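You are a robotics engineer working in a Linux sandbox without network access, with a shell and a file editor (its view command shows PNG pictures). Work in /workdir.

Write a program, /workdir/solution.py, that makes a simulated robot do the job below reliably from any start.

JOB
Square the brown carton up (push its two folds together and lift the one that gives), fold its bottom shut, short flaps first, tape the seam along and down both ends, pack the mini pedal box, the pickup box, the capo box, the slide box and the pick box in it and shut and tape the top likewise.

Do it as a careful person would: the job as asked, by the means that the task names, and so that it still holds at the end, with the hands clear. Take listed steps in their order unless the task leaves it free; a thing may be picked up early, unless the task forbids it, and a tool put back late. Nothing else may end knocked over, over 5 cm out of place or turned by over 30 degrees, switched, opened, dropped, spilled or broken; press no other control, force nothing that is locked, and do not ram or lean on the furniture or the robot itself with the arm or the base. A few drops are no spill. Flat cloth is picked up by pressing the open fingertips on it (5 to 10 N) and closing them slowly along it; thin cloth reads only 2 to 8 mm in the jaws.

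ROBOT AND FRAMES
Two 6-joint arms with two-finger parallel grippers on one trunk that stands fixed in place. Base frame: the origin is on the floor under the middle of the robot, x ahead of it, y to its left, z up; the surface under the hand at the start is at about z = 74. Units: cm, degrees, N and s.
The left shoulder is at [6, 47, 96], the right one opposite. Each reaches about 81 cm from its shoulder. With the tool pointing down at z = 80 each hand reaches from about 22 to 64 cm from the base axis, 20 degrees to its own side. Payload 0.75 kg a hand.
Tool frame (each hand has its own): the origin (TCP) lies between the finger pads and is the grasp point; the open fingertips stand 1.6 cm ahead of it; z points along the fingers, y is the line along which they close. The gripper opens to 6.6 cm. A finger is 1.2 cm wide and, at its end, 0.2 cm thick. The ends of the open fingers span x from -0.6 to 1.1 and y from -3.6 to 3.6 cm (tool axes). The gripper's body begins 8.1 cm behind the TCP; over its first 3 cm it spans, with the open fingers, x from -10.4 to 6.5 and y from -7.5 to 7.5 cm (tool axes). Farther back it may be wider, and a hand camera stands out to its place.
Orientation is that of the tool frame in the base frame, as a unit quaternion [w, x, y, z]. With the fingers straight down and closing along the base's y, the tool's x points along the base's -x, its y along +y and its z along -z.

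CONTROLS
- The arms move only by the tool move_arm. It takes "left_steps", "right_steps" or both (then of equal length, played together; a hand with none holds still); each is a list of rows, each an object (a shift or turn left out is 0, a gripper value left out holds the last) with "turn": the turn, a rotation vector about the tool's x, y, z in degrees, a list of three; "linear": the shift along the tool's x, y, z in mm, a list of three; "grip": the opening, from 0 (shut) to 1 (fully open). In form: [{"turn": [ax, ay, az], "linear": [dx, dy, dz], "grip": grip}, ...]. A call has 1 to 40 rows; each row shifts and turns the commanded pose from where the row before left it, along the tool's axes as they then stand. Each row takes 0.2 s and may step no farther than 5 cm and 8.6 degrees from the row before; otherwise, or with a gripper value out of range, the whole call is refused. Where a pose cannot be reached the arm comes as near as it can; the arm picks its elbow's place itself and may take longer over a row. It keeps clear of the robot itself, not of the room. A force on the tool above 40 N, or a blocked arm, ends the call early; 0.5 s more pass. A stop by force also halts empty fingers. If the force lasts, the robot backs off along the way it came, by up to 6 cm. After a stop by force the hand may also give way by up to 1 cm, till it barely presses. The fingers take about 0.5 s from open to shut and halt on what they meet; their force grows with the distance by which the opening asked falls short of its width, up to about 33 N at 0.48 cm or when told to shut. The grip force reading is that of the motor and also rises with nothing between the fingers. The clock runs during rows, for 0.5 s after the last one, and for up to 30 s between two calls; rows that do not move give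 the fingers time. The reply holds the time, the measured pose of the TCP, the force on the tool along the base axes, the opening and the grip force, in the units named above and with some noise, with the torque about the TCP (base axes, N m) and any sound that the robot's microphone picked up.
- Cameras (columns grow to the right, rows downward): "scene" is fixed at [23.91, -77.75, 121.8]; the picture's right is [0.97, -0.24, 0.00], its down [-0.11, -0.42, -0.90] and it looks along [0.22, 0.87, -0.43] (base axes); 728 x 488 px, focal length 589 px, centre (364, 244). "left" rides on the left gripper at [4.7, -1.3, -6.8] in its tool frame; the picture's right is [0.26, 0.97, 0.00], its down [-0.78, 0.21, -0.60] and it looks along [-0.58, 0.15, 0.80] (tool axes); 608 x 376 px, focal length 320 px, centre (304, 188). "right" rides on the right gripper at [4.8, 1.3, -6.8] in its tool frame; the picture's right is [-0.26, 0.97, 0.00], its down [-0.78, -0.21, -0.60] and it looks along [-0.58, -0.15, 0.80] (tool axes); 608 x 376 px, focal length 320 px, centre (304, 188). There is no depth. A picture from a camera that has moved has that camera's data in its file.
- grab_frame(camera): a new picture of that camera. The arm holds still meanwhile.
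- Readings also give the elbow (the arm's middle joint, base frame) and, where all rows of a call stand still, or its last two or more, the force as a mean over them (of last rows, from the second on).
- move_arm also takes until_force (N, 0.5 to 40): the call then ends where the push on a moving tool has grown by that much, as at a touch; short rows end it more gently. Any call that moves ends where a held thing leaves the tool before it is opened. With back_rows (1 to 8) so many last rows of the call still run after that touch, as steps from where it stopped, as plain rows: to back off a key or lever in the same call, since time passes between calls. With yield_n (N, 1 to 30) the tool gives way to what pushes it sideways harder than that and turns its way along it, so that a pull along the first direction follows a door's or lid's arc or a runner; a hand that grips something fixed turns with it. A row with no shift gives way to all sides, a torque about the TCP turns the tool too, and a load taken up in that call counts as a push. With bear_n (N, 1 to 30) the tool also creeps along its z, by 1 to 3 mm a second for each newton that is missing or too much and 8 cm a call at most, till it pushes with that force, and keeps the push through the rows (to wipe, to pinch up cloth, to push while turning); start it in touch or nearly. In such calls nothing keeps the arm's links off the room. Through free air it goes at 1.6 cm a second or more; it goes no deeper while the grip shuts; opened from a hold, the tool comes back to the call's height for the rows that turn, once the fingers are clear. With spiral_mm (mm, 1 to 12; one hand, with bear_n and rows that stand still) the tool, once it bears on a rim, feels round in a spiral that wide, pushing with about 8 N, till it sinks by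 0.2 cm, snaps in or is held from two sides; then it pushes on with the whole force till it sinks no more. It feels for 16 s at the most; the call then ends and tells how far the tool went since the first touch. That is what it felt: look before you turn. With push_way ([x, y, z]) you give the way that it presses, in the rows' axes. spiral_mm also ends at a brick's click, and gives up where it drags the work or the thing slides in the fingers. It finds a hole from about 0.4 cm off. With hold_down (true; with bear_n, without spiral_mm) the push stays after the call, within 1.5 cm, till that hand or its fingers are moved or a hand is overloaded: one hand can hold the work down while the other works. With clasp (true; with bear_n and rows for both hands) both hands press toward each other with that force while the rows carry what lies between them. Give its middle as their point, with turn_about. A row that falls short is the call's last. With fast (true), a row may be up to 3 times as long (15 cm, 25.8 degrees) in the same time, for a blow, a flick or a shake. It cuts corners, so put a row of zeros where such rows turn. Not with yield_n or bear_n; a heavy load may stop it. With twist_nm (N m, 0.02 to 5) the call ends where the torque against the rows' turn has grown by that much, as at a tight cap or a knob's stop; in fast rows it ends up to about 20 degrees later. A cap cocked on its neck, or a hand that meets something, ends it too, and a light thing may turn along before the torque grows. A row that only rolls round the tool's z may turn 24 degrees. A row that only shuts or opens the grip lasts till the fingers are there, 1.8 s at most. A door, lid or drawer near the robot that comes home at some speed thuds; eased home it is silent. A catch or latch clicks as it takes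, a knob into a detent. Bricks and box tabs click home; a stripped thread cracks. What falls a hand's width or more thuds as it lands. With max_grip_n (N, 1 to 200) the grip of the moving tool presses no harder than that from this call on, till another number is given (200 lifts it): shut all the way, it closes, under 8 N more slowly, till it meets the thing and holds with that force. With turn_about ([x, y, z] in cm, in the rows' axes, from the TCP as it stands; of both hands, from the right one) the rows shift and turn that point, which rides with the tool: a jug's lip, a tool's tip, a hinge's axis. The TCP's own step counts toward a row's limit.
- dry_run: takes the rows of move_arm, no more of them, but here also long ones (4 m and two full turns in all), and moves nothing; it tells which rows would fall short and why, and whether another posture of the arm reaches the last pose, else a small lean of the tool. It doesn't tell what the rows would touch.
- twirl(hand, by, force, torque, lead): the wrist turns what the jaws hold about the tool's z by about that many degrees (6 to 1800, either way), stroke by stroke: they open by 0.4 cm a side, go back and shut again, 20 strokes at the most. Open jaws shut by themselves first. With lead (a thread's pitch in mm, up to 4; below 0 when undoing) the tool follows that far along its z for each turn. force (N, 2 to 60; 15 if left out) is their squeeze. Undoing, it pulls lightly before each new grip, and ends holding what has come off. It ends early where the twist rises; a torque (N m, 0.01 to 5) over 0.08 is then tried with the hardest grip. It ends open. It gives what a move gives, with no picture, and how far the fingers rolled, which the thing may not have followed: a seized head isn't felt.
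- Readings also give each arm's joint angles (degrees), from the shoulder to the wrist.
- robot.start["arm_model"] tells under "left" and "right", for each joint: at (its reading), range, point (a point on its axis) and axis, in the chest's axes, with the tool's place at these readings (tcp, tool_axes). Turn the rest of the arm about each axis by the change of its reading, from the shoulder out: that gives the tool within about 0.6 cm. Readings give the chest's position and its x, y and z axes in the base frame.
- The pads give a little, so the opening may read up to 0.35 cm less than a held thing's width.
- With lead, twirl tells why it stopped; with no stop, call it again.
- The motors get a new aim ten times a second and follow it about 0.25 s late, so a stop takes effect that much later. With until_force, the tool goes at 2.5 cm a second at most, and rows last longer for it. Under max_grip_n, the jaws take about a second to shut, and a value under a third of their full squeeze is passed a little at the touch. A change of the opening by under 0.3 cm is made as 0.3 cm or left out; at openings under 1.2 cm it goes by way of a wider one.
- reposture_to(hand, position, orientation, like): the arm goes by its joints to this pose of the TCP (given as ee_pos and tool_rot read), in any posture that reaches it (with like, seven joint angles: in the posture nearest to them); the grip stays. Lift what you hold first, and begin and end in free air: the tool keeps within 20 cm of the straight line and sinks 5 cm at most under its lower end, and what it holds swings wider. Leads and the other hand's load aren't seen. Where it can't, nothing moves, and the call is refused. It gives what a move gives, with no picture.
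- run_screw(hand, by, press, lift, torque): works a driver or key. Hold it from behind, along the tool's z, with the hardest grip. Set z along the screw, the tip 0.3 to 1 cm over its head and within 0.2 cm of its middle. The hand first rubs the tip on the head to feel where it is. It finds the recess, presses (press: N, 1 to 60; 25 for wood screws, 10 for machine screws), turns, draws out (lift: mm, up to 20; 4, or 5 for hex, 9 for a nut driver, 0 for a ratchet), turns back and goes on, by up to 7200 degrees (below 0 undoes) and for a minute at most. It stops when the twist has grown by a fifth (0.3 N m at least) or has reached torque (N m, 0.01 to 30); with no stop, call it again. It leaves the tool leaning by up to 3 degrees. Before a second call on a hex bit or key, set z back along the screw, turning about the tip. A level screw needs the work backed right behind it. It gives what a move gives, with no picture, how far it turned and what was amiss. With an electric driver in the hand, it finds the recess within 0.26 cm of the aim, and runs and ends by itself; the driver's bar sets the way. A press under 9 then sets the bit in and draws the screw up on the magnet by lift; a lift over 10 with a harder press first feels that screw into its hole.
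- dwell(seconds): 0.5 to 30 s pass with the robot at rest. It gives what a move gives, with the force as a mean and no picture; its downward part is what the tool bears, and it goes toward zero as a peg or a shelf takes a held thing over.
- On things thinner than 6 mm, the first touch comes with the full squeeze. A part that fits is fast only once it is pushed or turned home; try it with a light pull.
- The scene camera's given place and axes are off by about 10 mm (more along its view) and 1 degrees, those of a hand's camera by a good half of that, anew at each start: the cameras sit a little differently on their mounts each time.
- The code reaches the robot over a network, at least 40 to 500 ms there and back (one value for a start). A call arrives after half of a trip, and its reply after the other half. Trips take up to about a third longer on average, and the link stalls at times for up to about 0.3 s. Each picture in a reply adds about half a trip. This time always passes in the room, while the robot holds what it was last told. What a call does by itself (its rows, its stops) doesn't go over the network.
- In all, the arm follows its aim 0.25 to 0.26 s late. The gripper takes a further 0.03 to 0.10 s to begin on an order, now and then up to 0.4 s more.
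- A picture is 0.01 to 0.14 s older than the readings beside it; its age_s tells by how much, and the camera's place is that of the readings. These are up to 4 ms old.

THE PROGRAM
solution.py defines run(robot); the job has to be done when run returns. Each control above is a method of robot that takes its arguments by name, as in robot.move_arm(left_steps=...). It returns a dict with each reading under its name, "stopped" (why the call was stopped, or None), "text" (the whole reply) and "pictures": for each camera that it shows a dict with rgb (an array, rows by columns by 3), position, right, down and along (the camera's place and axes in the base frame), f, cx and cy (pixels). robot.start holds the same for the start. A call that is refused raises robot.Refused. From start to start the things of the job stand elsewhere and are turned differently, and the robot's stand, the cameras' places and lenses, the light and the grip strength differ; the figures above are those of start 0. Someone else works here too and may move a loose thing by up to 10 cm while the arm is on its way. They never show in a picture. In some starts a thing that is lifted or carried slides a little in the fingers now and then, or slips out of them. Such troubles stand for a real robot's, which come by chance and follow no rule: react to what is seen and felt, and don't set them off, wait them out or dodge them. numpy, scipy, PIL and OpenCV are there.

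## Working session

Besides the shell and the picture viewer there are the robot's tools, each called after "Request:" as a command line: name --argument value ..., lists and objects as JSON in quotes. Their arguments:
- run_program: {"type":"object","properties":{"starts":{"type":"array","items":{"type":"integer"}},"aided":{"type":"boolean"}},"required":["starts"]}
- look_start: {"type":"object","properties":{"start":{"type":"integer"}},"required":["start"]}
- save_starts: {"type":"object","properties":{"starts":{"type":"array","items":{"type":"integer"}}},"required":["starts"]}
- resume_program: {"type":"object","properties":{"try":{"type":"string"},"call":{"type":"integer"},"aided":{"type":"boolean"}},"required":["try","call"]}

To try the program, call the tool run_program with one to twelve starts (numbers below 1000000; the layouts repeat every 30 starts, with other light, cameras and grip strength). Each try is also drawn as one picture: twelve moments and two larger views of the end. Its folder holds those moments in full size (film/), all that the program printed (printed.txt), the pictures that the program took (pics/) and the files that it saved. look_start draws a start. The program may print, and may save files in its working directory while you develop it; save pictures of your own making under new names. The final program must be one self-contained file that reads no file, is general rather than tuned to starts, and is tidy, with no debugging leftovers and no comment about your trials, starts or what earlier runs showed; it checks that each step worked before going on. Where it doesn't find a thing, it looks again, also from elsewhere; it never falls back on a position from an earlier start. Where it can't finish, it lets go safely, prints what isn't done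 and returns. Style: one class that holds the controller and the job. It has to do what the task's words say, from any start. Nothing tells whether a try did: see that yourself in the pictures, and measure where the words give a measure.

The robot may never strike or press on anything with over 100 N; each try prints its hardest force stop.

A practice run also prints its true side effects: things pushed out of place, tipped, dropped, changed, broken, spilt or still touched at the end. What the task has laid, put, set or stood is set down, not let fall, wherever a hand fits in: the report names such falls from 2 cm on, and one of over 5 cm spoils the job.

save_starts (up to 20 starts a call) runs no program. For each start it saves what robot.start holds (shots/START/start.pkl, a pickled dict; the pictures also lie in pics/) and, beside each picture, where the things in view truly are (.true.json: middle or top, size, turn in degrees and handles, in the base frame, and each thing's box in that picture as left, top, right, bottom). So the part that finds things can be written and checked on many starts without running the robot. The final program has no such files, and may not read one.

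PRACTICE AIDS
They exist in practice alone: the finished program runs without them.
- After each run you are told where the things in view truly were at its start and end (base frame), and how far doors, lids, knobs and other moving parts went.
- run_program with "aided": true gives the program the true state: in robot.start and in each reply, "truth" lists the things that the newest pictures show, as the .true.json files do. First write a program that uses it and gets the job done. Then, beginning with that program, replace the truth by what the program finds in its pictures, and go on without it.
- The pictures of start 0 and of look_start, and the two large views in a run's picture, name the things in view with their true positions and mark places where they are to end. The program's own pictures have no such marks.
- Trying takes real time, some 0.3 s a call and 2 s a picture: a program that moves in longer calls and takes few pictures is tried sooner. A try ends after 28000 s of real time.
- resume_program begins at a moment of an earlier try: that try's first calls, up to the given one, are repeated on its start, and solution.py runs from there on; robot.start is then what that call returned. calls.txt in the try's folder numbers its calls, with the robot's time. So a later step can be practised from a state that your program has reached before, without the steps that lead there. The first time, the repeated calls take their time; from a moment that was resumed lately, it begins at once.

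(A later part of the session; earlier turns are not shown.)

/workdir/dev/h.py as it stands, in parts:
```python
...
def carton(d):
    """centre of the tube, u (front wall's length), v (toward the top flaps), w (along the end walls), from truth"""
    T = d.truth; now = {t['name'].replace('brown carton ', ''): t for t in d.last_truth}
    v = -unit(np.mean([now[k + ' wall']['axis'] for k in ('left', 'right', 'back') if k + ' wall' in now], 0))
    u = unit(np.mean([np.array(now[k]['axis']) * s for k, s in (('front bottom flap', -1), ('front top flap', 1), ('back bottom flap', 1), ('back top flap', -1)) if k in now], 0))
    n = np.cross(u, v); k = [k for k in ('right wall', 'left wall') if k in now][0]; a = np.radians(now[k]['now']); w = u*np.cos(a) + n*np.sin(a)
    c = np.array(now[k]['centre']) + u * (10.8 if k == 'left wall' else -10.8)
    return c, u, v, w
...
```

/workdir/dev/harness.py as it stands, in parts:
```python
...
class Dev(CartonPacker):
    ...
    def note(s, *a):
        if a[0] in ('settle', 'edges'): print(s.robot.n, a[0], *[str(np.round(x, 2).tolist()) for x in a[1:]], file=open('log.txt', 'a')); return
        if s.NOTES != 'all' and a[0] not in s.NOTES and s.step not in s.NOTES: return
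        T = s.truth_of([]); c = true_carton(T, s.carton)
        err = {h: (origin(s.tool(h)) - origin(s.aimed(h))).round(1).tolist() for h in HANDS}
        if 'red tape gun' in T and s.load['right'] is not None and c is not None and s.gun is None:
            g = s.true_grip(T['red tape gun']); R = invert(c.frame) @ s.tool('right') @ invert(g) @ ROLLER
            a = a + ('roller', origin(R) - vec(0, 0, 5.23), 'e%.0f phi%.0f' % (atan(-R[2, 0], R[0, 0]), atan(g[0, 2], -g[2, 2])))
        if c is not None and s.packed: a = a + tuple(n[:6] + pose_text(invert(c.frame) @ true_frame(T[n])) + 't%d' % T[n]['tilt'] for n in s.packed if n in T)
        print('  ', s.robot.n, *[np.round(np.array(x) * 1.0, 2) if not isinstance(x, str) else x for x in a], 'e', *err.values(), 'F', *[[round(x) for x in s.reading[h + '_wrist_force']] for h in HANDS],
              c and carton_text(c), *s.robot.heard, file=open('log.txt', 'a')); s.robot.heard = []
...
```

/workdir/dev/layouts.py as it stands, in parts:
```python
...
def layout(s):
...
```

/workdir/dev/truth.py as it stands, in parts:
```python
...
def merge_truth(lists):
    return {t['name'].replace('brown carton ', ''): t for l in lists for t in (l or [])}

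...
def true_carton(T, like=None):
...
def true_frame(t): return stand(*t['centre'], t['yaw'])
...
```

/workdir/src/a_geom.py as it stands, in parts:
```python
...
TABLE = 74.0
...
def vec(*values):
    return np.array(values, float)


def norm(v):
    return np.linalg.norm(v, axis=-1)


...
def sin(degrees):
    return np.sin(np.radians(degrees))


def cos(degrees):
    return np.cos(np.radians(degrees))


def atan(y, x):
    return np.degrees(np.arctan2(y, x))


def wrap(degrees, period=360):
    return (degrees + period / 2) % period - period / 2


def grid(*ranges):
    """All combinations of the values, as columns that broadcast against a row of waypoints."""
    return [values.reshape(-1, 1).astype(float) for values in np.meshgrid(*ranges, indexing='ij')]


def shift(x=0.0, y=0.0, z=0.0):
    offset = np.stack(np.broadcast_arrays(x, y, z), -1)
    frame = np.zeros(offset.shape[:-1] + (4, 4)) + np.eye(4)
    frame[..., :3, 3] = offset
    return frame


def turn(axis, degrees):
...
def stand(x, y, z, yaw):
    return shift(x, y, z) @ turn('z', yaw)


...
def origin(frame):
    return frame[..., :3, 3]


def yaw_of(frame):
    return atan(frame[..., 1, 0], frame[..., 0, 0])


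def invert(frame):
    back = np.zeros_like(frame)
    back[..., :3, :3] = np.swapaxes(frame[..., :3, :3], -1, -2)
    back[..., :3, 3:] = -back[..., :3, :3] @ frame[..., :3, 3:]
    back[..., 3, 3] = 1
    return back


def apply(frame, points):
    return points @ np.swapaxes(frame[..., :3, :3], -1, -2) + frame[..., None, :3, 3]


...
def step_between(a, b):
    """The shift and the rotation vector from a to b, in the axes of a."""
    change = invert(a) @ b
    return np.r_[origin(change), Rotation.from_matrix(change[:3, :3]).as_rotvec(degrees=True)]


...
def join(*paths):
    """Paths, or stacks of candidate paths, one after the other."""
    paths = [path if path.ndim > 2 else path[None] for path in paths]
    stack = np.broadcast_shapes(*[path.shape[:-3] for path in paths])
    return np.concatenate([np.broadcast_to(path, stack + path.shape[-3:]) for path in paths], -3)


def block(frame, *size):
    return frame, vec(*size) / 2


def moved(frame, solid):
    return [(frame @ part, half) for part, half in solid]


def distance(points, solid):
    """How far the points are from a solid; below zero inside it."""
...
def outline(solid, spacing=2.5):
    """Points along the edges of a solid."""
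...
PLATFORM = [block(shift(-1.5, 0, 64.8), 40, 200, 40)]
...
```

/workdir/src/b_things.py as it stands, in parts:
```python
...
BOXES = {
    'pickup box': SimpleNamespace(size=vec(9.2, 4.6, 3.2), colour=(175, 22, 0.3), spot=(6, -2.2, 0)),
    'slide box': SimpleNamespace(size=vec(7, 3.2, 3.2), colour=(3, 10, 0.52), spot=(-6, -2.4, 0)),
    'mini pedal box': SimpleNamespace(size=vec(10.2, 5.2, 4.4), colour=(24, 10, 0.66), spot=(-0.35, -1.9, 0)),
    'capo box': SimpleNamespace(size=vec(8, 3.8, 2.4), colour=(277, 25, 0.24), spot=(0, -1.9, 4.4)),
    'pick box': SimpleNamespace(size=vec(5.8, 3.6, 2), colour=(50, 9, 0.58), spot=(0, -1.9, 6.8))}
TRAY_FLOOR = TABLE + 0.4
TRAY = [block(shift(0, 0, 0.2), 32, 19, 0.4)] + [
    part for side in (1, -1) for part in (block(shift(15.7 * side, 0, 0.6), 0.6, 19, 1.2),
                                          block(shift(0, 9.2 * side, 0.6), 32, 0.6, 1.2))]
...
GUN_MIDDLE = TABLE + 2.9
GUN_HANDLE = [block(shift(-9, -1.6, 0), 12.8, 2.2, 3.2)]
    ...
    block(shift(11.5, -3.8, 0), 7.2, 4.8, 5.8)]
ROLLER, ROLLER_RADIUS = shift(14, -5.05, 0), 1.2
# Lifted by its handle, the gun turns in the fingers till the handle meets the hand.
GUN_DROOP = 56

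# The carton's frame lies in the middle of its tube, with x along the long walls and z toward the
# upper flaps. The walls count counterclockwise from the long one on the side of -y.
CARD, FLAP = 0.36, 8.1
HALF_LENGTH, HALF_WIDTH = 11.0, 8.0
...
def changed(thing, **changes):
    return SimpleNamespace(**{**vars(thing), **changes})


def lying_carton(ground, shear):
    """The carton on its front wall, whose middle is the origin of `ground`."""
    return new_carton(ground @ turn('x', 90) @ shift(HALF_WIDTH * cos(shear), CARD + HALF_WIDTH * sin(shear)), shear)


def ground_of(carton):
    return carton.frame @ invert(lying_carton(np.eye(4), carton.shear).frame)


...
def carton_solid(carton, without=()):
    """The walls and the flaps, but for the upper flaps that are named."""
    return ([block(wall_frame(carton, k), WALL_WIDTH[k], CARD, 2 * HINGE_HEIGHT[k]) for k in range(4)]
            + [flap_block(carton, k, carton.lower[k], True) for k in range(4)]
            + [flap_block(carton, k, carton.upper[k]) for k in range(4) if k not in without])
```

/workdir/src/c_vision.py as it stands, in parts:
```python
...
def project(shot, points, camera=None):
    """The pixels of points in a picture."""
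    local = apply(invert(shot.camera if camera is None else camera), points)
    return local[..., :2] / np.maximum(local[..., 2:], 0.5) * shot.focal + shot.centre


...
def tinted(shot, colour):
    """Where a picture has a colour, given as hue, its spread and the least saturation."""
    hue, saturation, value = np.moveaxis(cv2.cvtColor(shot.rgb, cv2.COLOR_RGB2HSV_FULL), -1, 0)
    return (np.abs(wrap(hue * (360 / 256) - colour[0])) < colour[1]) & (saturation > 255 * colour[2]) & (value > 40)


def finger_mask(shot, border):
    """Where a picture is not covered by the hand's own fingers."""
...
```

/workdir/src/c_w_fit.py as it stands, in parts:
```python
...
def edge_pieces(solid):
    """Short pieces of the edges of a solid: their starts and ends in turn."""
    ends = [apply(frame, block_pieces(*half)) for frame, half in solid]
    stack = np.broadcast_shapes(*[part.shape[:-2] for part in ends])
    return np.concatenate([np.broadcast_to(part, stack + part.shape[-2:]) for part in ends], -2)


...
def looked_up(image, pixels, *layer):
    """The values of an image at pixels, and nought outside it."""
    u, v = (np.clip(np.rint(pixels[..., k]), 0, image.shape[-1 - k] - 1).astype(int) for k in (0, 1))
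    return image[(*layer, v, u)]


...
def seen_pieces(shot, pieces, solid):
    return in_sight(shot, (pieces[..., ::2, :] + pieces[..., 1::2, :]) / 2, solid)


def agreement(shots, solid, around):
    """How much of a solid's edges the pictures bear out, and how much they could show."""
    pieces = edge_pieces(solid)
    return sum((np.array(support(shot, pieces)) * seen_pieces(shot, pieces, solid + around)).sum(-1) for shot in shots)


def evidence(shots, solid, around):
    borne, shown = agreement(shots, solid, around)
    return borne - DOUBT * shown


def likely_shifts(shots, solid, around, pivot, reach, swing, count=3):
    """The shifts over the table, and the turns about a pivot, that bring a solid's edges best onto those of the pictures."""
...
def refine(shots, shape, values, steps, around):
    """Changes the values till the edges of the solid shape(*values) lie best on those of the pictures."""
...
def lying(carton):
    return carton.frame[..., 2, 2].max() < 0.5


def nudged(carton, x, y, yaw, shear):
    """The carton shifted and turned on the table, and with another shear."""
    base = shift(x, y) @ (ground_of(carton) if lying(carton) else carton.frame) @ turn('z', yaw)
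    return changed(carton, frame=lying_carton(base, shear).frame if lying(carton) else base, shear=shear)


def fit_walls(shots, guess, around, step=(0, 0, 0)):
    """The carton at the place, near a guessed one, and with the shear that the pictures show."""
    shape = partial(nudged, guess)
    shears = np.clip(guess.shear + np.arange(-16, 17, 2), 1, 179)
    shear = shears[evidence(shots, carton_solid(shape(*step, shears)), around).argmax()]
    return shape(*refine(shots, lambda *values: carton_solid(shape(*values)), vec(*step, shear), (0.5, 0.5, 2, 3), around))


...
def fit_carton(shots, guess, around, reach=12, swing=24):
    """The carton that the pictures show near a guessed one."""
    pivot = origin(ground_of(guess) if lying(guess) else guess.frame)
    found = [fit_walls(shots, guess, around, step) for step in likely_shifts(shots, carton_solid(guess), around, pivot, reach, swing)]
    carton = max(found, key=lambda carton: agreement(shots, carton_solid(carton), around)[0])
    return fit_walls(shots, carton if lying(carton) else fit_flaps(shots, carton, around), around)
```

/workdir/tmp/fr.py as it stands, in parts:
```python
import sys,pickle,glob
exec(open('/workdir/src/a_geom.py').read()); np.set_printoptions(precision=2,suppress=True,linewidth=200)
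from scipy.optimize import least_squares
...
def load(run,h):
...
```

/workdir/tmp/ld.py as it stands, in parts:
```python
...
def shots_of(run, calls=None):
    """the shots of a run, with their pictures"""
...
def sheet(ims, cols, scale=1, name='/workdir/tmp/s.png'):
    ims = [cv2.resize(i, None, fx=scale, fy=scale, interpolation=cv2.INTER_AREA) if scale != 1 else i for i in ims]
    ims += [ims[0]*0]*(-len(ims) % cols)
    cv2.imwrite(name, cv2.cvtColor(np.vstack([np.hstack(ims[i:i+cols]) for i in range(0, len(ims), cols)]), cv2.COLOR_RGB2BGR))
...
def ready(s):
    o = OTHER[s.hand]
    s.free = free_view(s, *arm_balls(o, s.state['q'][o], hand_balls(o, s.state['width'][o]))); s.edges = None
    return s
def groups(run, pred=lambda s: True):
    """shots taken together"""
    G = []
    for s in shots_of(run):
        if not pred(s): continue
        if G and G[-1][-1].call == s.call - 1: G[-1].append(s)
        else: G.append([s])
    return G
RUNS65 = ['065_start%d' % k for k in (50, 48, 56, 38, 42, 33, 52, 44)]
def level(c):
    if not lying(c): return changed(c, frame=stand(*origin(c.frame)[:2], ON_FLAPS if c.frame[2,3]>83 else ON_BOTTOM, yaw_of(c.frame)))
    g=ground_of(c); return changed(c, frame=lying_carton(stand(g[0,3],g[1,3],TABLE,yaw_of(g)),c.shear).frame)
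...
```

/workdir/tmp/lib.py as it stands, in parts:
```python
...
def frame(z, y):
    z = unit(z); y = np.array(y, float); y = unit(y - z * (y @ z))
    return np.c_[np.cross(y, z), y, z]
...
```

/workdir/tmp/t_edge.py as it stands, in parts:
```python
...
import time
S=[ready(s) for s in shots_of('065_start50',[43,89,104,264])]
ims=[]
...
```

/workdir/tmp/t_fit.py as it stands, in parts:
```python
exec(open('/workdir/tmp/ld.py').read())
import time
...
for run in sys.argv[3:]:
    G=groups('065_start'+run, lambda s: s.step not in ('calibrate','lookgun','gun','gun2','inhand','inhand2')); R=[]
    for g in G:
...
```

View /workdir/tmp/s.png

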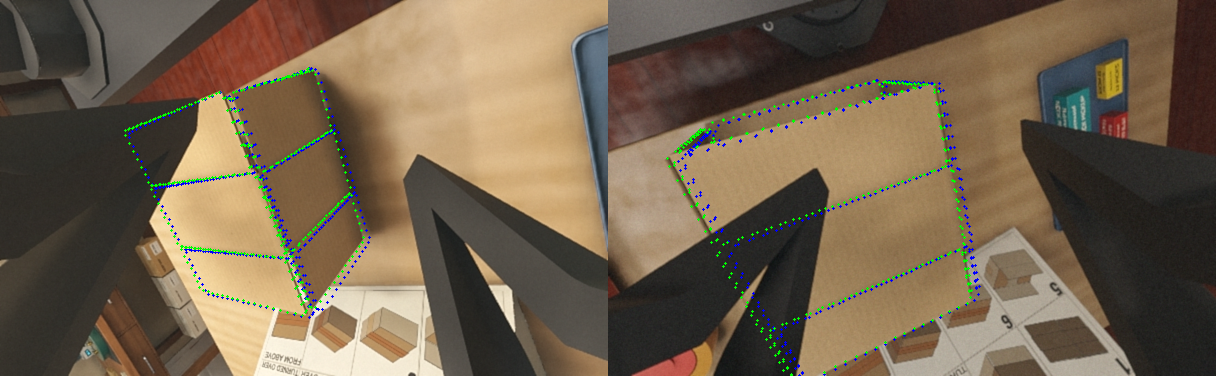

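```bash
cd /workdir; python3 - <<'E'
p='/workdir/src/c_w_fit.py'; s=open(p).read()
a=s.index('def nudged'); b=s.index('def fit_walls')
s=s[:a]+'''def nudged(carton, x, y, yaw, shear):
    """The carton shifted and turned on the table, and with another shear under the same upper side."""
    if not lying(carton):
        return changed(carton, frame=shift(x, y) @ carton.frame @ turn('z', yaw), shear=shear)
    ground = shift(x, y) @ ground_of(carton) @ turn('z', yaw) @ shift(2 * HALF_WIDTH * (cos(carton.shear) - cos(shear)))
    return changed(carton, frame=lying_carton(ground, shear).frame, shear=shear)


'''+s[b:]
open(p,'w').write(s)
E
cat > tmp/t_near.py <<'E'
exec(open('/workdir/tmp/ld.py').read())
rng=np.random.default_rng(0)
for run in sys.argv[1:]:
    G=groups('065_start'+run, lambda s: s.step not in ('calibrate','lookgun','gun','gun2','inhand','inhand2')); off=None; out=[]
    for g in G:
        for s in g: ready(s)
        b=g[0].state['carton']
        if min(norm(origin(s.camera)-origin(b.frame)) for s in g)>=37 and g[0].step not in ('pickup','slide','pedal','capo','pick'):
            t=true_carton(merge_truth([s.truth for s in g]), b)
            if t is not None and len(g)==2:
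                c=fit_walls(g,level(t),[]); off=c.frame@invert(level(t).frame) if not lying(t) else ground_of(c)@invert(ground_of(level(t)))
        elif off is not None:
            if g[0].step in ('pickup','slide','pedal','capo','pick') and g[0].state['width']['right']>BOXES[[n for n in BOXES if n.split()[-2]==g[0].step][0]].size[1]+.3 or g[0].hand=='left' and g[0].step in ('pickup','slide','pedal','capo','pick'): continue
            c=changed(b,frame=off@b.frame); bo,sh=agreement(g,carton_solid(c),[])
            a=rng.uniform(0,360,40); r=rng.uniform(2,10,40)
            B,S=agreement(g,carton_solid(changed(c,frame=shift(r*cos(a),r*sin(a))@c.frame)),[])
            out.append(f'{g[0].step[:6]}{len(g)} {bo/(sh+1):.2f}/{sh:.0f} ({np.median(B/(S+1)):.2f},{np.percentile(B/(S+1),90):.2f})')
        for s in g: s.edges=None
    print(run,' | '.join(out),flush=True)
E
export OMP_NUM_THREADS=1; python3 tmp/t_near.py 50 48 > tmp/o1.txt & python3 tmp/t_near.py 33 52 > tmp/o2.txt; wait; cat tmp/o1.txt tmp/o2.txt; python3 tmp/t_fit.py 2 10 44 48 38| cut -c1-120
```

```text
50 square2 0.25/2275 (-0.00,0.06) | stand1 0.11/1633 (0.03,0.10) | short2 0.27/3678 (0.00,0.02) | long2 0.32/2424 (-0.00,0.10) | tape1 0.30/1119 (0.00,0.06) | flip2 0.24/2975 (0.01,0.06) | tip2 0.26/1120 (-0.00,0.09) | stand21 0.11/1316 (0.02,0.06) | open1 0.25/1248 (0.00,0.05) | pickup1 0.02/1254 (0.01,0.03) | slide1 0.08/1142 (0.00,0.05) | pedal1 0.07/1644 (0.00,0.05) | capo1 0.12/2023 (0.00,0.02) | pick1 0.15/2004 (0.00,0.04) | tow21 0.28/1598 (0.01,0.05) | short22 0.26/2834 (0.00,0.04) | long22 0.22/3522 (-0.01,0.03) | tape21 0.37/1400 (-0.01,0.06)
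48 square2 0.17/2399 (0.00,0.03) | stand1 0.09/1917 (0.01,0.07) | short2 0.20/4142 (-0.00,0.02) | long2 0.22/3183 (-0.00,0.02) | tape1 0.24/1664 (-0.01,0.07) | flip2 0.17/3349 (0.01,0.02) | flip2 0.23/2880 (0.00,0.05)
33 square2 0.23/2571 (-0.00,0.05) | stand1 0.14/2312 (0.04,0.08) | short2 0.26/4390 (-0.00,0.04) | long2 0.30/2521 (-0.01,0.07) | tape1 0.32/1579 (-0.01,0.07) | flip2 0.19/3041 (0.02,0.05) | tip2 0.20/1288 (0.00,0.04) | stand21 0.16/1673 (-0.01,0.05) | open1 0.27/2067 (0.01,0.06) | pickup1 0.08/1755 (0.00,0.03) | slide1 0.10/1322 (0.00,0.02)
52 square1 0.17/1376 (-0.00,0.03) | square2 0.21/2849 (-0.00,0.03) | stand1 0.13/2070 (0.01,0.06) | short2 0.21/4979 (-0.00,0.02) | long2 0.29/2274 (-0.01,0.02) | tape1 0.20/1630 (-0.02,0.06) | flip2 0.17/3536 (0.00,0.06) | tip2 0.08/1036 (0.01,0.05) | stand21 0.17/1660 (-0.00,0.06) | open1 0.28/2023 (0.00,0.06) | pickup1 0.06/1526 (0.01,0.02) | slide1 0.07/1187 (-0.00,0.02) | pedal1 0.09/1855 (0.00,0.05) | capo1 0.15/2153 (0.01,0.04) | pick1 0.16/2415 (0.00,0.04) | tow21 0.22/1756 (0.01,0.04) | short22 0.24/3758 (0.00,0.04) | long22 0.27/3411 (-0.01,0.02)
44 5 median [-0.7  0.1  0.2 -0. ] mad [0.05 0.02 0.1  0.25] share [0.29 0.34 0.36]
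48 9 median [0.6 0.4 0.3 0.2] mad [0.08 0.07 0.25 0.4 ] share [0.25 0.31 0.36]
38 12 median [ 0.1 -0.3 -0.3  0.3] mad [0.06 0.1  0.23 0.6 ] share [0.1  0.32 0.35]
     38 240 stand2 2 d[ 1.4 -8.3 -3.6] yaw 1.6 sh 2(90) U[-2  0 25  0] 598 0.11TILT
     38 249 stand2 2 d[-0.9  6.5 -0.5] yaw 0.1 sh 2(90) U[0 0 0 0] 510 0.10TILT
     38 258 stand2 2 d[-0.2  0.6 -0.5] yaw 0.0 sh 1(90) U[0 0 0 0] 574 0.10TILT
```

```bash
cd /workdir; python3 - <<'E'
p='/workdir/src/a_geom.py'; s=open(p).read()
s=s.replace('''def moved(frame, solid):''','''def ring(frame, radius, count):
    """A circle on a frame's x-y plane, made of blocks that are mere lines."""
    return [block(frame @ turn('z', 360 * k / count) @ shift(radius * (2 + cos(180 / count)) / 3), 0, 2 * radius * sin(180 / count), 0)
            for k in range(count)]


def moved(frame, solid):''')
open(p,'w').write(s)
E
cat > tmp/t_gun.py <<'E'
exec(open('/workdir/tmp/ld.py').read())
LOOK=[block(shift(-9.05,-1.65,0),12.7,2.1,3.0)]+ring(shift(3.4,.9,2.4),5.4,28)+ring(shift(3.4,.9,2.4),3.8,20)+ring(shift(14,-5.05,2.5),1.2,8)
ims=[]
for r in ('065_start50','065_start56'):
  g=[ready(s) for s in shots_of(r,['lookgun','gun'])][:2]
  t=true_frame(merge_truth([s.truth for s in g])['red tape gun'])
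  v=refine(g,lambda x,y,a: moved(stand(x,y,GUN_MIDDLE,a),LOOK),vec(t[0,3],t[1,3],yaw_of(t)),(.5,.5,2),[]); f=stand(v[0],v[1],GUN_MIDDLE,v[2])
  print(step_between(t,f),agreement(g,moved(f,LOOK),[]))
  for s in g:
    c=project(s,origin(f@shift(0 if s.step=='lookgun' else -7))[None])[0]; Z=1.7 if s.step=='lookgun' else 1.15
    M=np.array([[Z,0,250-Z*c[0]],[0,Z,250-Z*c[1]]]); im=cv2.warpAffine(s.rgb,M,(500,500),flags=cv2.INTER_CUBIC)
    P=edge_pieces(moved(f,LOOK)); px=project(s,P).reshape(-1,2,2)[seen_pieces(s,P,moved(f,LOOK))].mean(1)*Z+M[:,2]
    for p in px: cv2.circle(im,tuple(np.rint(p).astype(int).tolist()),1,(0,255,0),-1)
    ims.append(im)
sheet(ims,2)
E
python3 tmp/t_gun.py
```

```text
[0.28 0.15 0.   0.   0.   0.3 ] [ 597.9  1785.39]
[ 0.29 -0.14  0.    0.    0.    0.4 ] [ 677.17 1819.81]
```

View /workdir/tmp/s.png

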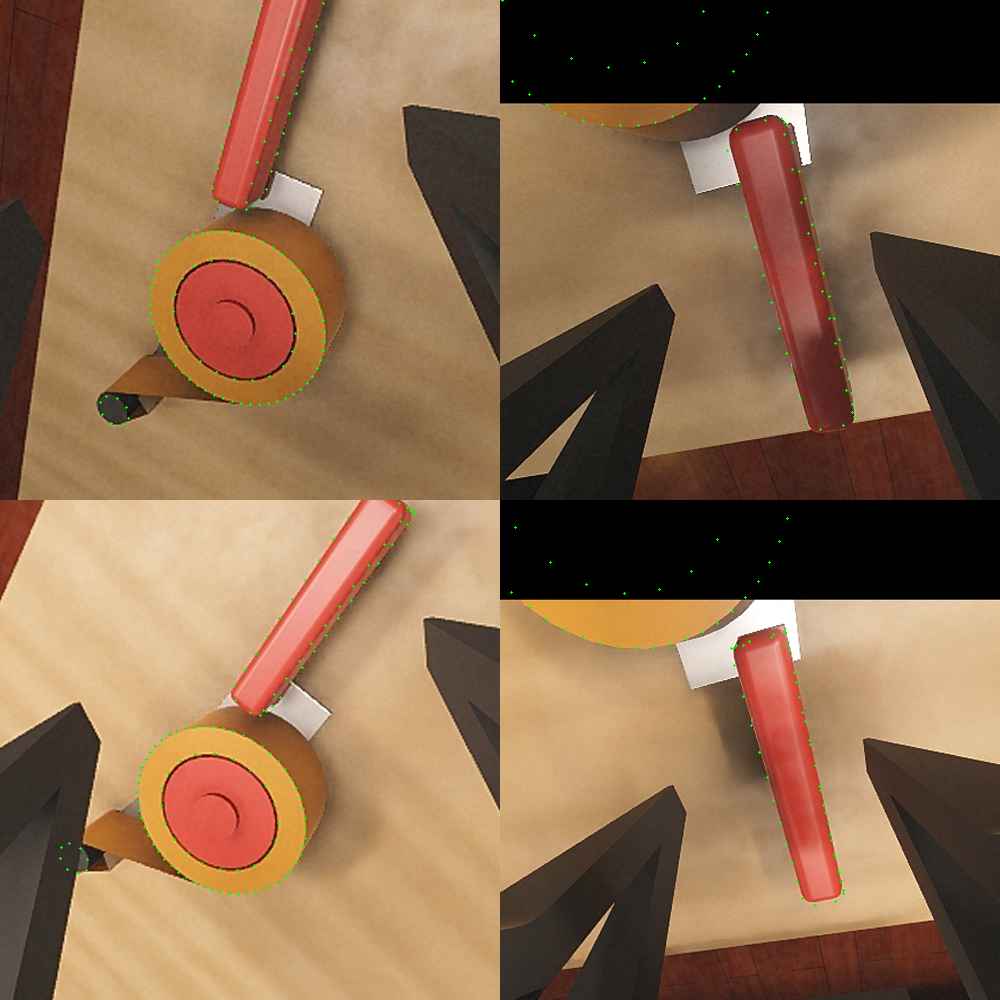

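```bash
cd /workdir; python3 - <<'E'
p='/workdir/src/b_things.py'; s=open(p).read()
s=s.replace('''ROLLER, ROLLER_RADIUS = shift(14, -5.05, 0), 1.2
''','''ROLLER, ROLLER_RADIUS = shift(14, -5.05, 0), 1.2
# What the pictures show of it: the edges of the handle, the roll, its hub and the roller; and where it is red.
GUN_EDGES = ([block(shift(-9.05, -1.65, 0), 12.7, 2.1, 3)] + ring(shift(3.4, 0.9, 2.4), 5.4, 28)
             + ring(shift(3.4, 0.9, 2.4), 3.8, 20) + ring(ROLLER @ shift(0, 0, 2.5), ROLLER_RADIUS, 8))
GUN_RED, RED = GUN_HANDLE + [block(stand(3.4, 0.9, 0, yaw), 6.8, 3, 1) for yaw in (0, 45, 90, 135)], (2, 13, 0.25)
''')
s=s.replace("TRAY_FLOOR = TABLE + 0.4\n","TRAY_FLOOR, TRAY_BLUE = TABLE + 0.4, (212, 25, 0.2)\n")
open(p,'w').write(s)
E
cat >> src/c_w_fit.py <<'E'


def fit_level(shots, solid, frame, around, reach=1, swing=8):
    """The level frame, near a given one, that lays a solid's edges best on those of the pictures."""
    def place(x, y, yaw):
        return shift(x, y) @ frame @ turn('z', yaw)

    found = [place(*refine(shots, lambda *values: moved(place(*values), solid), step, (0.4, 0.4, 2), around))
             for step in likely_shifts(shots, moved(frame, solid), around, origin(frame), reach, swing, 2)]
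    return max(found, key=lambda frame: evidence(shots, moved(frame, solid), around))


def tints(shot, *colours):
    """Where a picture shows one of the colours, with any print on them."""
    mask = np.any([tinted(shot, colour) for colour in colours], 0).astype(np.uint8)
    return cv2.morphologyEx(mask, cv2.MORPH_CLOSE, np.ones((7, 7))) * shot.free


def coloured_places(shots, colours, solid, height, centre, reach, count=3):
    """The level frames near a centre where a solid's footprint best fits a patch of colour, each with its fit."""
    def square(half):
        return np.stack(np.meshgrid(*[np.arange(-half, half + 0.1, 0.5)] * 2, [0], indexing='ij'), -1)[:, :, 0]

    places, patch = square(reach + 16) + vec(*centre[:2], height), square(int(norm(outline(solid)).max()) + 3)
    votes, views = np.zeros((2,) + places.shape[:2])
    for shot in shots:
        pixels = project(shot, places)
        votes, views = votes + looked_up(tints(shot, *colours), pixels), views + looked_up(shot.free, pixels)
    share, yaws, fits = (votes / np.maximum(views, 1)).astype(np.float32), np.arange(0, 360, 8), []
    for yaw in yaws:
        gap = distance(patch, moved(turn('z', yaw), solid))
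        inside, about = gap <= 0, (gap > 0.6) & (gap < 2)
        fits.append(cv2.filter2D(share, -1, inside / inside.sum() - about / about.sum())[32:-32, 32:-32])
    best, yaw, places, found = np.max(fits, 0), yaws[np.argmax(fits, 0)], places[32:-32, 32:-32], []
    for _ in range(count):
        at = np.unravel_index(best.argmax(), best.shape)
        found.append((stand(*places[at], yaw[at]), best[at]))
        best[norm(places - places[at]) < 4] = -1
    return found


def leaflet_from(points):
    """The foot of the leaflet, from the points that lie on its leaning sheet."""
    points = points[(points[:, 2] > TABLE + 5) & (points[:, 2] < TABLE + 27) & (norm(points[:, :2] - (65, -10)) < 55)]
    yaws = np.arange(-40, 41.0)
    feet = np.sort(points[:, 0] * cos(yaws)[:, None] + points[:, 1] * sin(yaws)[:, None] - (points[:, 2] - TABLE) * cos(53) / sin(53))
    counts = np.array([np.searchsorted(row, row + 1) - np.arange(len(row)) for row in feet])
    if not counts.size or counts.max() < 15:
        return None
    k, first = np.unravel_index(counts.argmax(), counts.shape)
    foot = turn('z', yaws[k]) @ shift(feet[k, first] + 0.5, 0, TABLE)
    local = apply(invert(foot @ turn('y', -53)), points)
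    across = local[np.abs(local[:, 2]) < 0.6, 1]
    return foot @ shift(0, (across.min() + across.max()) / 2)
E
cat > tmp/t_survey.py <<'E'
exec(open('/workdir/tmp/ld.py').read())
exec(open('/workdir/dev/layouts.py').read())
import time
for run in sys.argv[1:]:
    S=shots_of(run,['calibrate'])
    for s in S:
        if not hasattr(s,'state'): s.free=np.pad(finger_mask(s,5)[3:-3,3:-3],3); s.edges=None
        else: ready(s)
    T=merge_truth([s.truth for s in S]); w=layout(int(run.split('start')[1])%30); t0=time.time(); out=[run]
    def err(f,t,per=360): d=origin(f)-origin(t); return '(%.1f,%.1f,%.1f)'%(d[0],d[1],wrap(yaw_of(f)-yaw_of(t),per))
    def share(solid): b,s=agreement(S,solid,[]); return b/(s+1)
    for n,k in BOXES.items():
        solid=[block(np.eye(4),*k.size)]
        P=coloured_places(S,[k.colour],solid,TRAY_FLOOR+k.size[2],(45,0),55)
        f=fit_level(S,solid,P[0][0]@shift(0,0,-k.size[2]/2),[])
        out.append(f'{n.split()[-2]}{err(f,w.boxes[n],180)} {P[0][1]:.2f}/{P[1][1]:.2f} s{share(moved(f,solid)):.2f}')
    P=coloured_places(S,[TRAY_BLUE]+[k.colour for k in BOXES.values()],TRAY[:1]+[block(np.eye(4),32,19,1)],TABLE+1,origin(f),24)
    f=fit_level(S,TRAY,P[0][0]@shift(0,0,-1),[],2); out.append(f'\n   tray{err(f,w.tray,180)} {P[0][1]:.2f} s{share(moved(f,TRAY)):.2f}')
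    P=coloured_places(S,[RED],GUN_RED,GUN_MIDDLE+2,(42,-50),34)
    f=fit_level(S,GUN_EDGES,P[0][0]@shift(0,0,-2),[]); out.append(f'gun{err(f,w.gun)} y{f[1,3]:.0f} {P[0][1]:.2f}/{P[1][1]:.2f} s{share(moved(f,GUN_EDGES)):.2f}'); gun=f
    t1=time.time()
    c=fit_carton(S,lying_carton(stand(38,-16,TABLE,-90),2),[],24,32); out.append(f'carton{err(ground_of(c),ground_of(w.carton))} sh{c.shear:.0f} s{share(carton_solid(c)):.2f}')
    xs=np.arange(10,34,.25); e=evidence(S,[block(shift(xs,-15,TABLE),0,90,0)],PLATFORM); out.append(f'edge {xs[e.argmax()]} ({w.table[0]}) {e.max():.0f}')
    ys=np.arange(-100,-40,.25); e=evidence(S,[block(shift(45,ys,TABLE),40,0,0)],[]); out.append(f'right {ys[e.argmax()]} {e.max():.0f}')
    ck=glob.glob(f'/workdir/runs/{run}/ck_square.pkl')
    if ck:
        f=leaflet_from(pickle.load(open(ck[0],'rb'))['points']); out.append(f'leaf{err(f,w.leaflet) if f is not None else None}')
    print(*out,'%.0f+%.0fs'%(t1-t0,time.time()-t1),flush=True)
E
ls runs/*/shots.pkl | sed 's/runs.//; s/.shots.pkl//' | tr '\n' ' '; export OMP_NUM_THREADS=1; python3 tmp/t_survey.py 065_start{50,48,56,38} > tmp/o1.txt 2>&1 & python3 tmp/t_survey.py 065_start{42,33,52,44} > tmp/o2.txt 2>&1; wait; cat tmp/o1.txt tmp/o2.txt
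```

```text
046_start0 046_start12 046_start21 046_start26 046_start5 046_start9 047_start0 047_start26 047_start3 047_start5 048_start12 048_start18 048_start26 048_start3 049_start12 049_start18 049_start26 049_start3 050_start0 050_start12 050_start18 050_start26 050_start3 051_start0 051_start12 051_start18 051_start3 052_start0 052_start12 052_start3 053_start0 054_start0 055_start0 056_start0 057_start0 058_start0 059_start0 060_start0 061_start0 062_start0 063_start0 064_start0 065_start33 065_start38 065_start42 065_start44 065_start48 065_start50 065_start52 065_start56 065_start50 pickup(-0.3,0.0,0.1) 0.67/0.34 s0.31 slide(-0.2,0.0,-0.4) 0.72/0.66 s0.35 pedal(-0.2,0.0,-0.0) 0.58/0.51 s0.43 capo(-0.2,0.0,0.0) 0.84/0.42 s0.35 pick(-0.2,-0.0,-0.1) 0.72/0.14 s0.35 
   tray(-0.4,0.2,0.6) 0.73 s0.28 gun(0.3,0.0,0.3) y-47 0.72/0.59 s0.39 carton(-0.1,-0.0,0.2) sh2 s0.35 edge 24.75 (25) 74 right -79.75 60 leaf(-2.6,1.0,-1.0) 7+11s
065_start48 pickup(0.4,0.5,-0.5) 0.60/0.34 s0.29 slide(0.3,0.6,0.0) 0.74/0.30 s0.35 pedal(0.4,0.5,0.3) 0.51/0.34 s0.38 capo(0.5,0.6,0.7) 0.73/0.32 s0.29 pick(0.3,0.4,-0.1) 0.71/0.20 s0.40 
   tray(0.4,0.8,0.0) 0.69 s0.27 gun(1.2,0.3,-0.0) y-67 0.44/0.29 s0.39 carton(0.7,0.5,0.4) sh2 s0.32 edge 10.0 (14) 0 right -100.0 20 leaf(-1.3,7.7,1.0) 7+11s
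065_start56 pickup(-0.3,0.2,0.1) 0.63/0.45 s0.31 slide(-33.7,-19.3,-69.9) 0.62/0.61 s0.20 pedal(-0.2,0.1,-0.5) 0.50/0.33 s0.36 capo(-0.3,0.2,0.1) 0.50/0.32 s0.30 pick(-0.3,0.1,0.0) 0.59/0.11 s0.35 
   tray(-0.1,0.3,-0.5) 0.60 s0.24 gun(0.3,0.0,0.2) y-43 0.72/0.53 s0.36 carton(-0.1,-0.1,0.2) sh2 s0.32 edge 20.0 (19) 204 right -74.75 65 leaf(-1.8,4.8,2.0) 7+12s
065_start38 pickup(0.5,-0.4,0.2) 0.68/0.35 s0.27 slide(0.4,-0.4,0.2) 0.68/0.66 s0.34 pedal(0.3,-0.4,-0.4) 0.44/0.41 s0.42 capo(0.3,-0.4,-0.6) 0.71/0.41 s0.32 pick(0.4,-0.5,-0.6) 0.77/0.18 s0.30 
   tray(0.2,-0.1,-0.2) 0.64 s0.28 gun(0.1,-0.2,-0.0) y-38 0.66/0.56 s0.36 carton(0.1,-0.4,-0.2) sh1 s0.31 edge 21.75 (15) 118 right -70.0 67 leaf(-1.8,0.1,-1.0) 7+11s
065_start42 pickup(-0.2,-0.3,-0.4) 0.75/0.42 s0.33 slide(-0.2,-0.3,-1.1) 0.74/0.63 s0.36 pedal(-0.1,-0.3,-0.5) 0.63/0.44 s0.40 capo(-0.2,-0.3,-0.3) 0.64/0.31 s0.29 pick(-0.2,-0.3,-0.1) 0.72/0.20 s0.42 
   tray(-0.1,0.0,-0.2) 0.59 s0.27 gun(-20.7,41.8,-89.5) y-21 0.51/0.47 s0.08 carton(-0.3,-0.2,-0.5) sh3 s0.31 edge 20.0 (19) 251 right -94.75 58 leaf(-2.9,9.1,-3.0) 7+11s
065_start33 pickup(0.5,-1.0,-1.4) 0.56/0.33 s0.29 slide(0.7,-1.1,-1.1) 0.59/0.56 s0.33 pedal(0.5,-1.2,-1.0) 0.59/0.36 s0.36 capo(0.6,-1.2,-0.2) 0.54/0.28 s0.26 pick(0.6,-0.8,-1.5) 0.71/0.14 s0.38 
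   tray(0.6,-0.8,-1.5) 0.75 s0.28 gun(-0.6,-1.0,-1.5) y-48 0.71/0.54 s0.39 carton(-0.1,-0.9,-1.4) sh2 s0.32 edge 25.0 (22) 16 right -80.75 74 leaf(-2.3,-1.1,-2.0) 7+11s
065_start52 pickup(-0.4,-0.3,-1.1) 0.71/0.40 s0.32 slide(-0.4,-0.3,-0.8) 0.67/0.63 s0.38 pedal(-0.4,-0.4,-0.2) 0.69/0.45 s0.39 capo(-0.4,-0.3,-0.8) 0.78/0.38 s0.25 pick(-0.4,-0.4,-0.8) 0.68/0.17 s0.40 
   tray(-0.3,-0.1,-0.8) 0.78 s0.27 gun(-0.3,-0.1,0.6) y-63 0.72/0.52 s0.39 carton(-0.4,-0.3,-0.1) sh2 s0.32 edge 19.75 (21) 199 right -94.75 47 leaf(-2.5,6.4,-1.0) 7+11s
065_start44 pickup(-1.0,0.1,-0.4) 0.59/0.33 s0.27 slide(-0.9,0.1,0.0) 0.60/0.50 s0.33 pedal(-1.1,0.1,-0.2) 0.68/0.44 s0.31 capo(-1.1,0.2,2.0) 0.77/0.40 s0.21 pick(-1.0,0.1,-0.1) 0.68/0.12 s0.36 
   tray(-1.0,0.3,0.3) 0.75 s0.25 gun(-0.4,0.6,-0.5) y-52 0.61/0.51 s0.35 carton(-0.7,0.2,0.3) sh2 s0.34 edge 24.25 (21) 508 right -84.5 97 leaf(-3.0,2.0,-1.0) 7+11s
```

```bash
cd /workdir; cat > tmp/t_leaf.py <<'E'
exec(open('/workdir/tmp/ld.py').read())
exec(open('/workdir/dev/layouts.py').read())
ims=[]
for run in RUNS65:
    S=[ready(s) for s in shots_of(run,['calibrate'])]; w=layout(int(run.split('start')[1])%30)
    P=pickle.load(open(f'/workdir/runs/{run}/ck_square.pkl','rb'))['points']; f=leaflet_from(P)
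    L=apply(invert(f@turn('y',-53)),P); Q=apply(invert(f),P[(np.abs(L[:,2])<1)&(P[:,2]>77)])
    k=np.linalg.lstsq(np.c_[Q[:,2],Q[:,1],np.ones(len(Q))],Q[:,0],rcond=None)[0]
    def sheet_(x,y,a,slope,ln,wd=42): return [block(shift(x,y)@f@turn('z',a)@turn('y',-slope)@shift(ln/2),0,wd,0)][:0]+[block(shift(x,y)@f@turn('z',a)@turn('y',-slope)@shift(ln*e,wd/2*q),*sz) for e,q,sz in ((0,0,(0,42,0)),(1,0,(0,42,0)),(.5,1,(31,0,0)),(.5,-1,(31,0,0)))]
    ys=np.arange(-14,14,.25); y=ys[evidence(S,sheet_(0*ys,ys,0,53,32),[]).argmax()]
    lns=np.arange(26,36,.25); ln=lns[evidence(S,sheet_(0,y,0,53,lns),[]).argmax()]
    v=refine(S,lambda x,y,a,s,l:sheet_(x,y,a,s,l),vec(0,y,0,53,ln),(.4,.4,1,1,.4),[])
    g=shift(*v[:2])@f@turn('z',v[2]); d=step_between(w.leaflet,g)
    x,a=grid(np.arange(10,34,.25),np.arange(-12,12.1,.5)); x,a=x[:,0],a[:,0]
    e=evidence(S,[block(stand(x,-15,TABLE,a),0,90,0)],PLATFORM); i=e.argmax()
    ys=np.arange(-100,-40,.25); e2=evidence(S,[block(stand(x[i],-15,TABLE,a[i])@shift(20,ys+15),36,0,0)],[])
    print(run,len(Q),'slope %.1f'%atan(1,k[0]),v.round(1),'vs truth',d[[0,1,5]].round(1),'leaf yaw %.1f'%yaw_of(g),'| edge',x[i],a[i],round(e[i]),w.table[0],'right',ys[e2.argmax()],round(e2.max()),'gun y %.0f'%w.gun[1,3],flush=True)
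E
OMP_NUM_THREADS=2 python3 tmp/t_leaf.py
```

```text
065_start50 170 slope 59.4 [ 2.7 -0.8  0.6 61.3 30.2] vs truth [ 0.1  0.2 -0.4] leaf yaw 5.6 | edge 24.75 0.0 74 25 right -79.75 64 gun y -47
065_start48 124 slope 59.9 [ 1.7 -7.  -0.2 60.4 30.7] vs truth [0.5 0.7 0.8] leaf yaw -1.2 | edge 10.0 -10.5 0 14 right -100.0 6 gun y -67
065_start56 228 slope 59.5 [ 1.9 -4.8 -1.2 60.9 30.3] vs truth [0.1 0.1 0.8] leaf yaw -0.2 | edge 20.0 0.0 204 19 right -74.75 56 gun y -43
065_start38 247 slope 59.7 [  1.9 -11.3   0.4  59.8  30.2] vs truth [  0.1 -11.3  -0.6] leaf yaw -0.5 | edge 21.75 0.0 118 15 right -70.0 66 gun y -38
065_start42 163 slope 60.2 [ 2.1 -9.2  2.6 60.  30.8] vs truth [-0.8 -0.1 -0.5] leaf yaw -0.5 | edge 20.0 0.0 251 19 right -94.5 59 gun y -63
065_start33 365 slope 59.6 [ 2.3  0.   0.4 61.4 30.3] vs truth [-0.1 -1.1 -1.6] leaf yaw 4.4 | edge 24.75 -1.0 737 22 right -80.5 95 gun y -47
065_start52 249 slope 59.7 [ 2.2 -6.7  1.  61.1 30.2] vs truth [-0.3 -0.4 -0. ] leaf yaw -1.0 | edge 19.75 0.0 199 21 right -94.75 35 gun y -62
065_start44 214 slope 59.7 [  1.  -12.3  -1.2  58.   30.9] vs truth [ -2.  -10.4  -2.2] leaf yaw -2.1 | edge 24.25 0.5 530 21 right -84.5 81 gun y -53
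```

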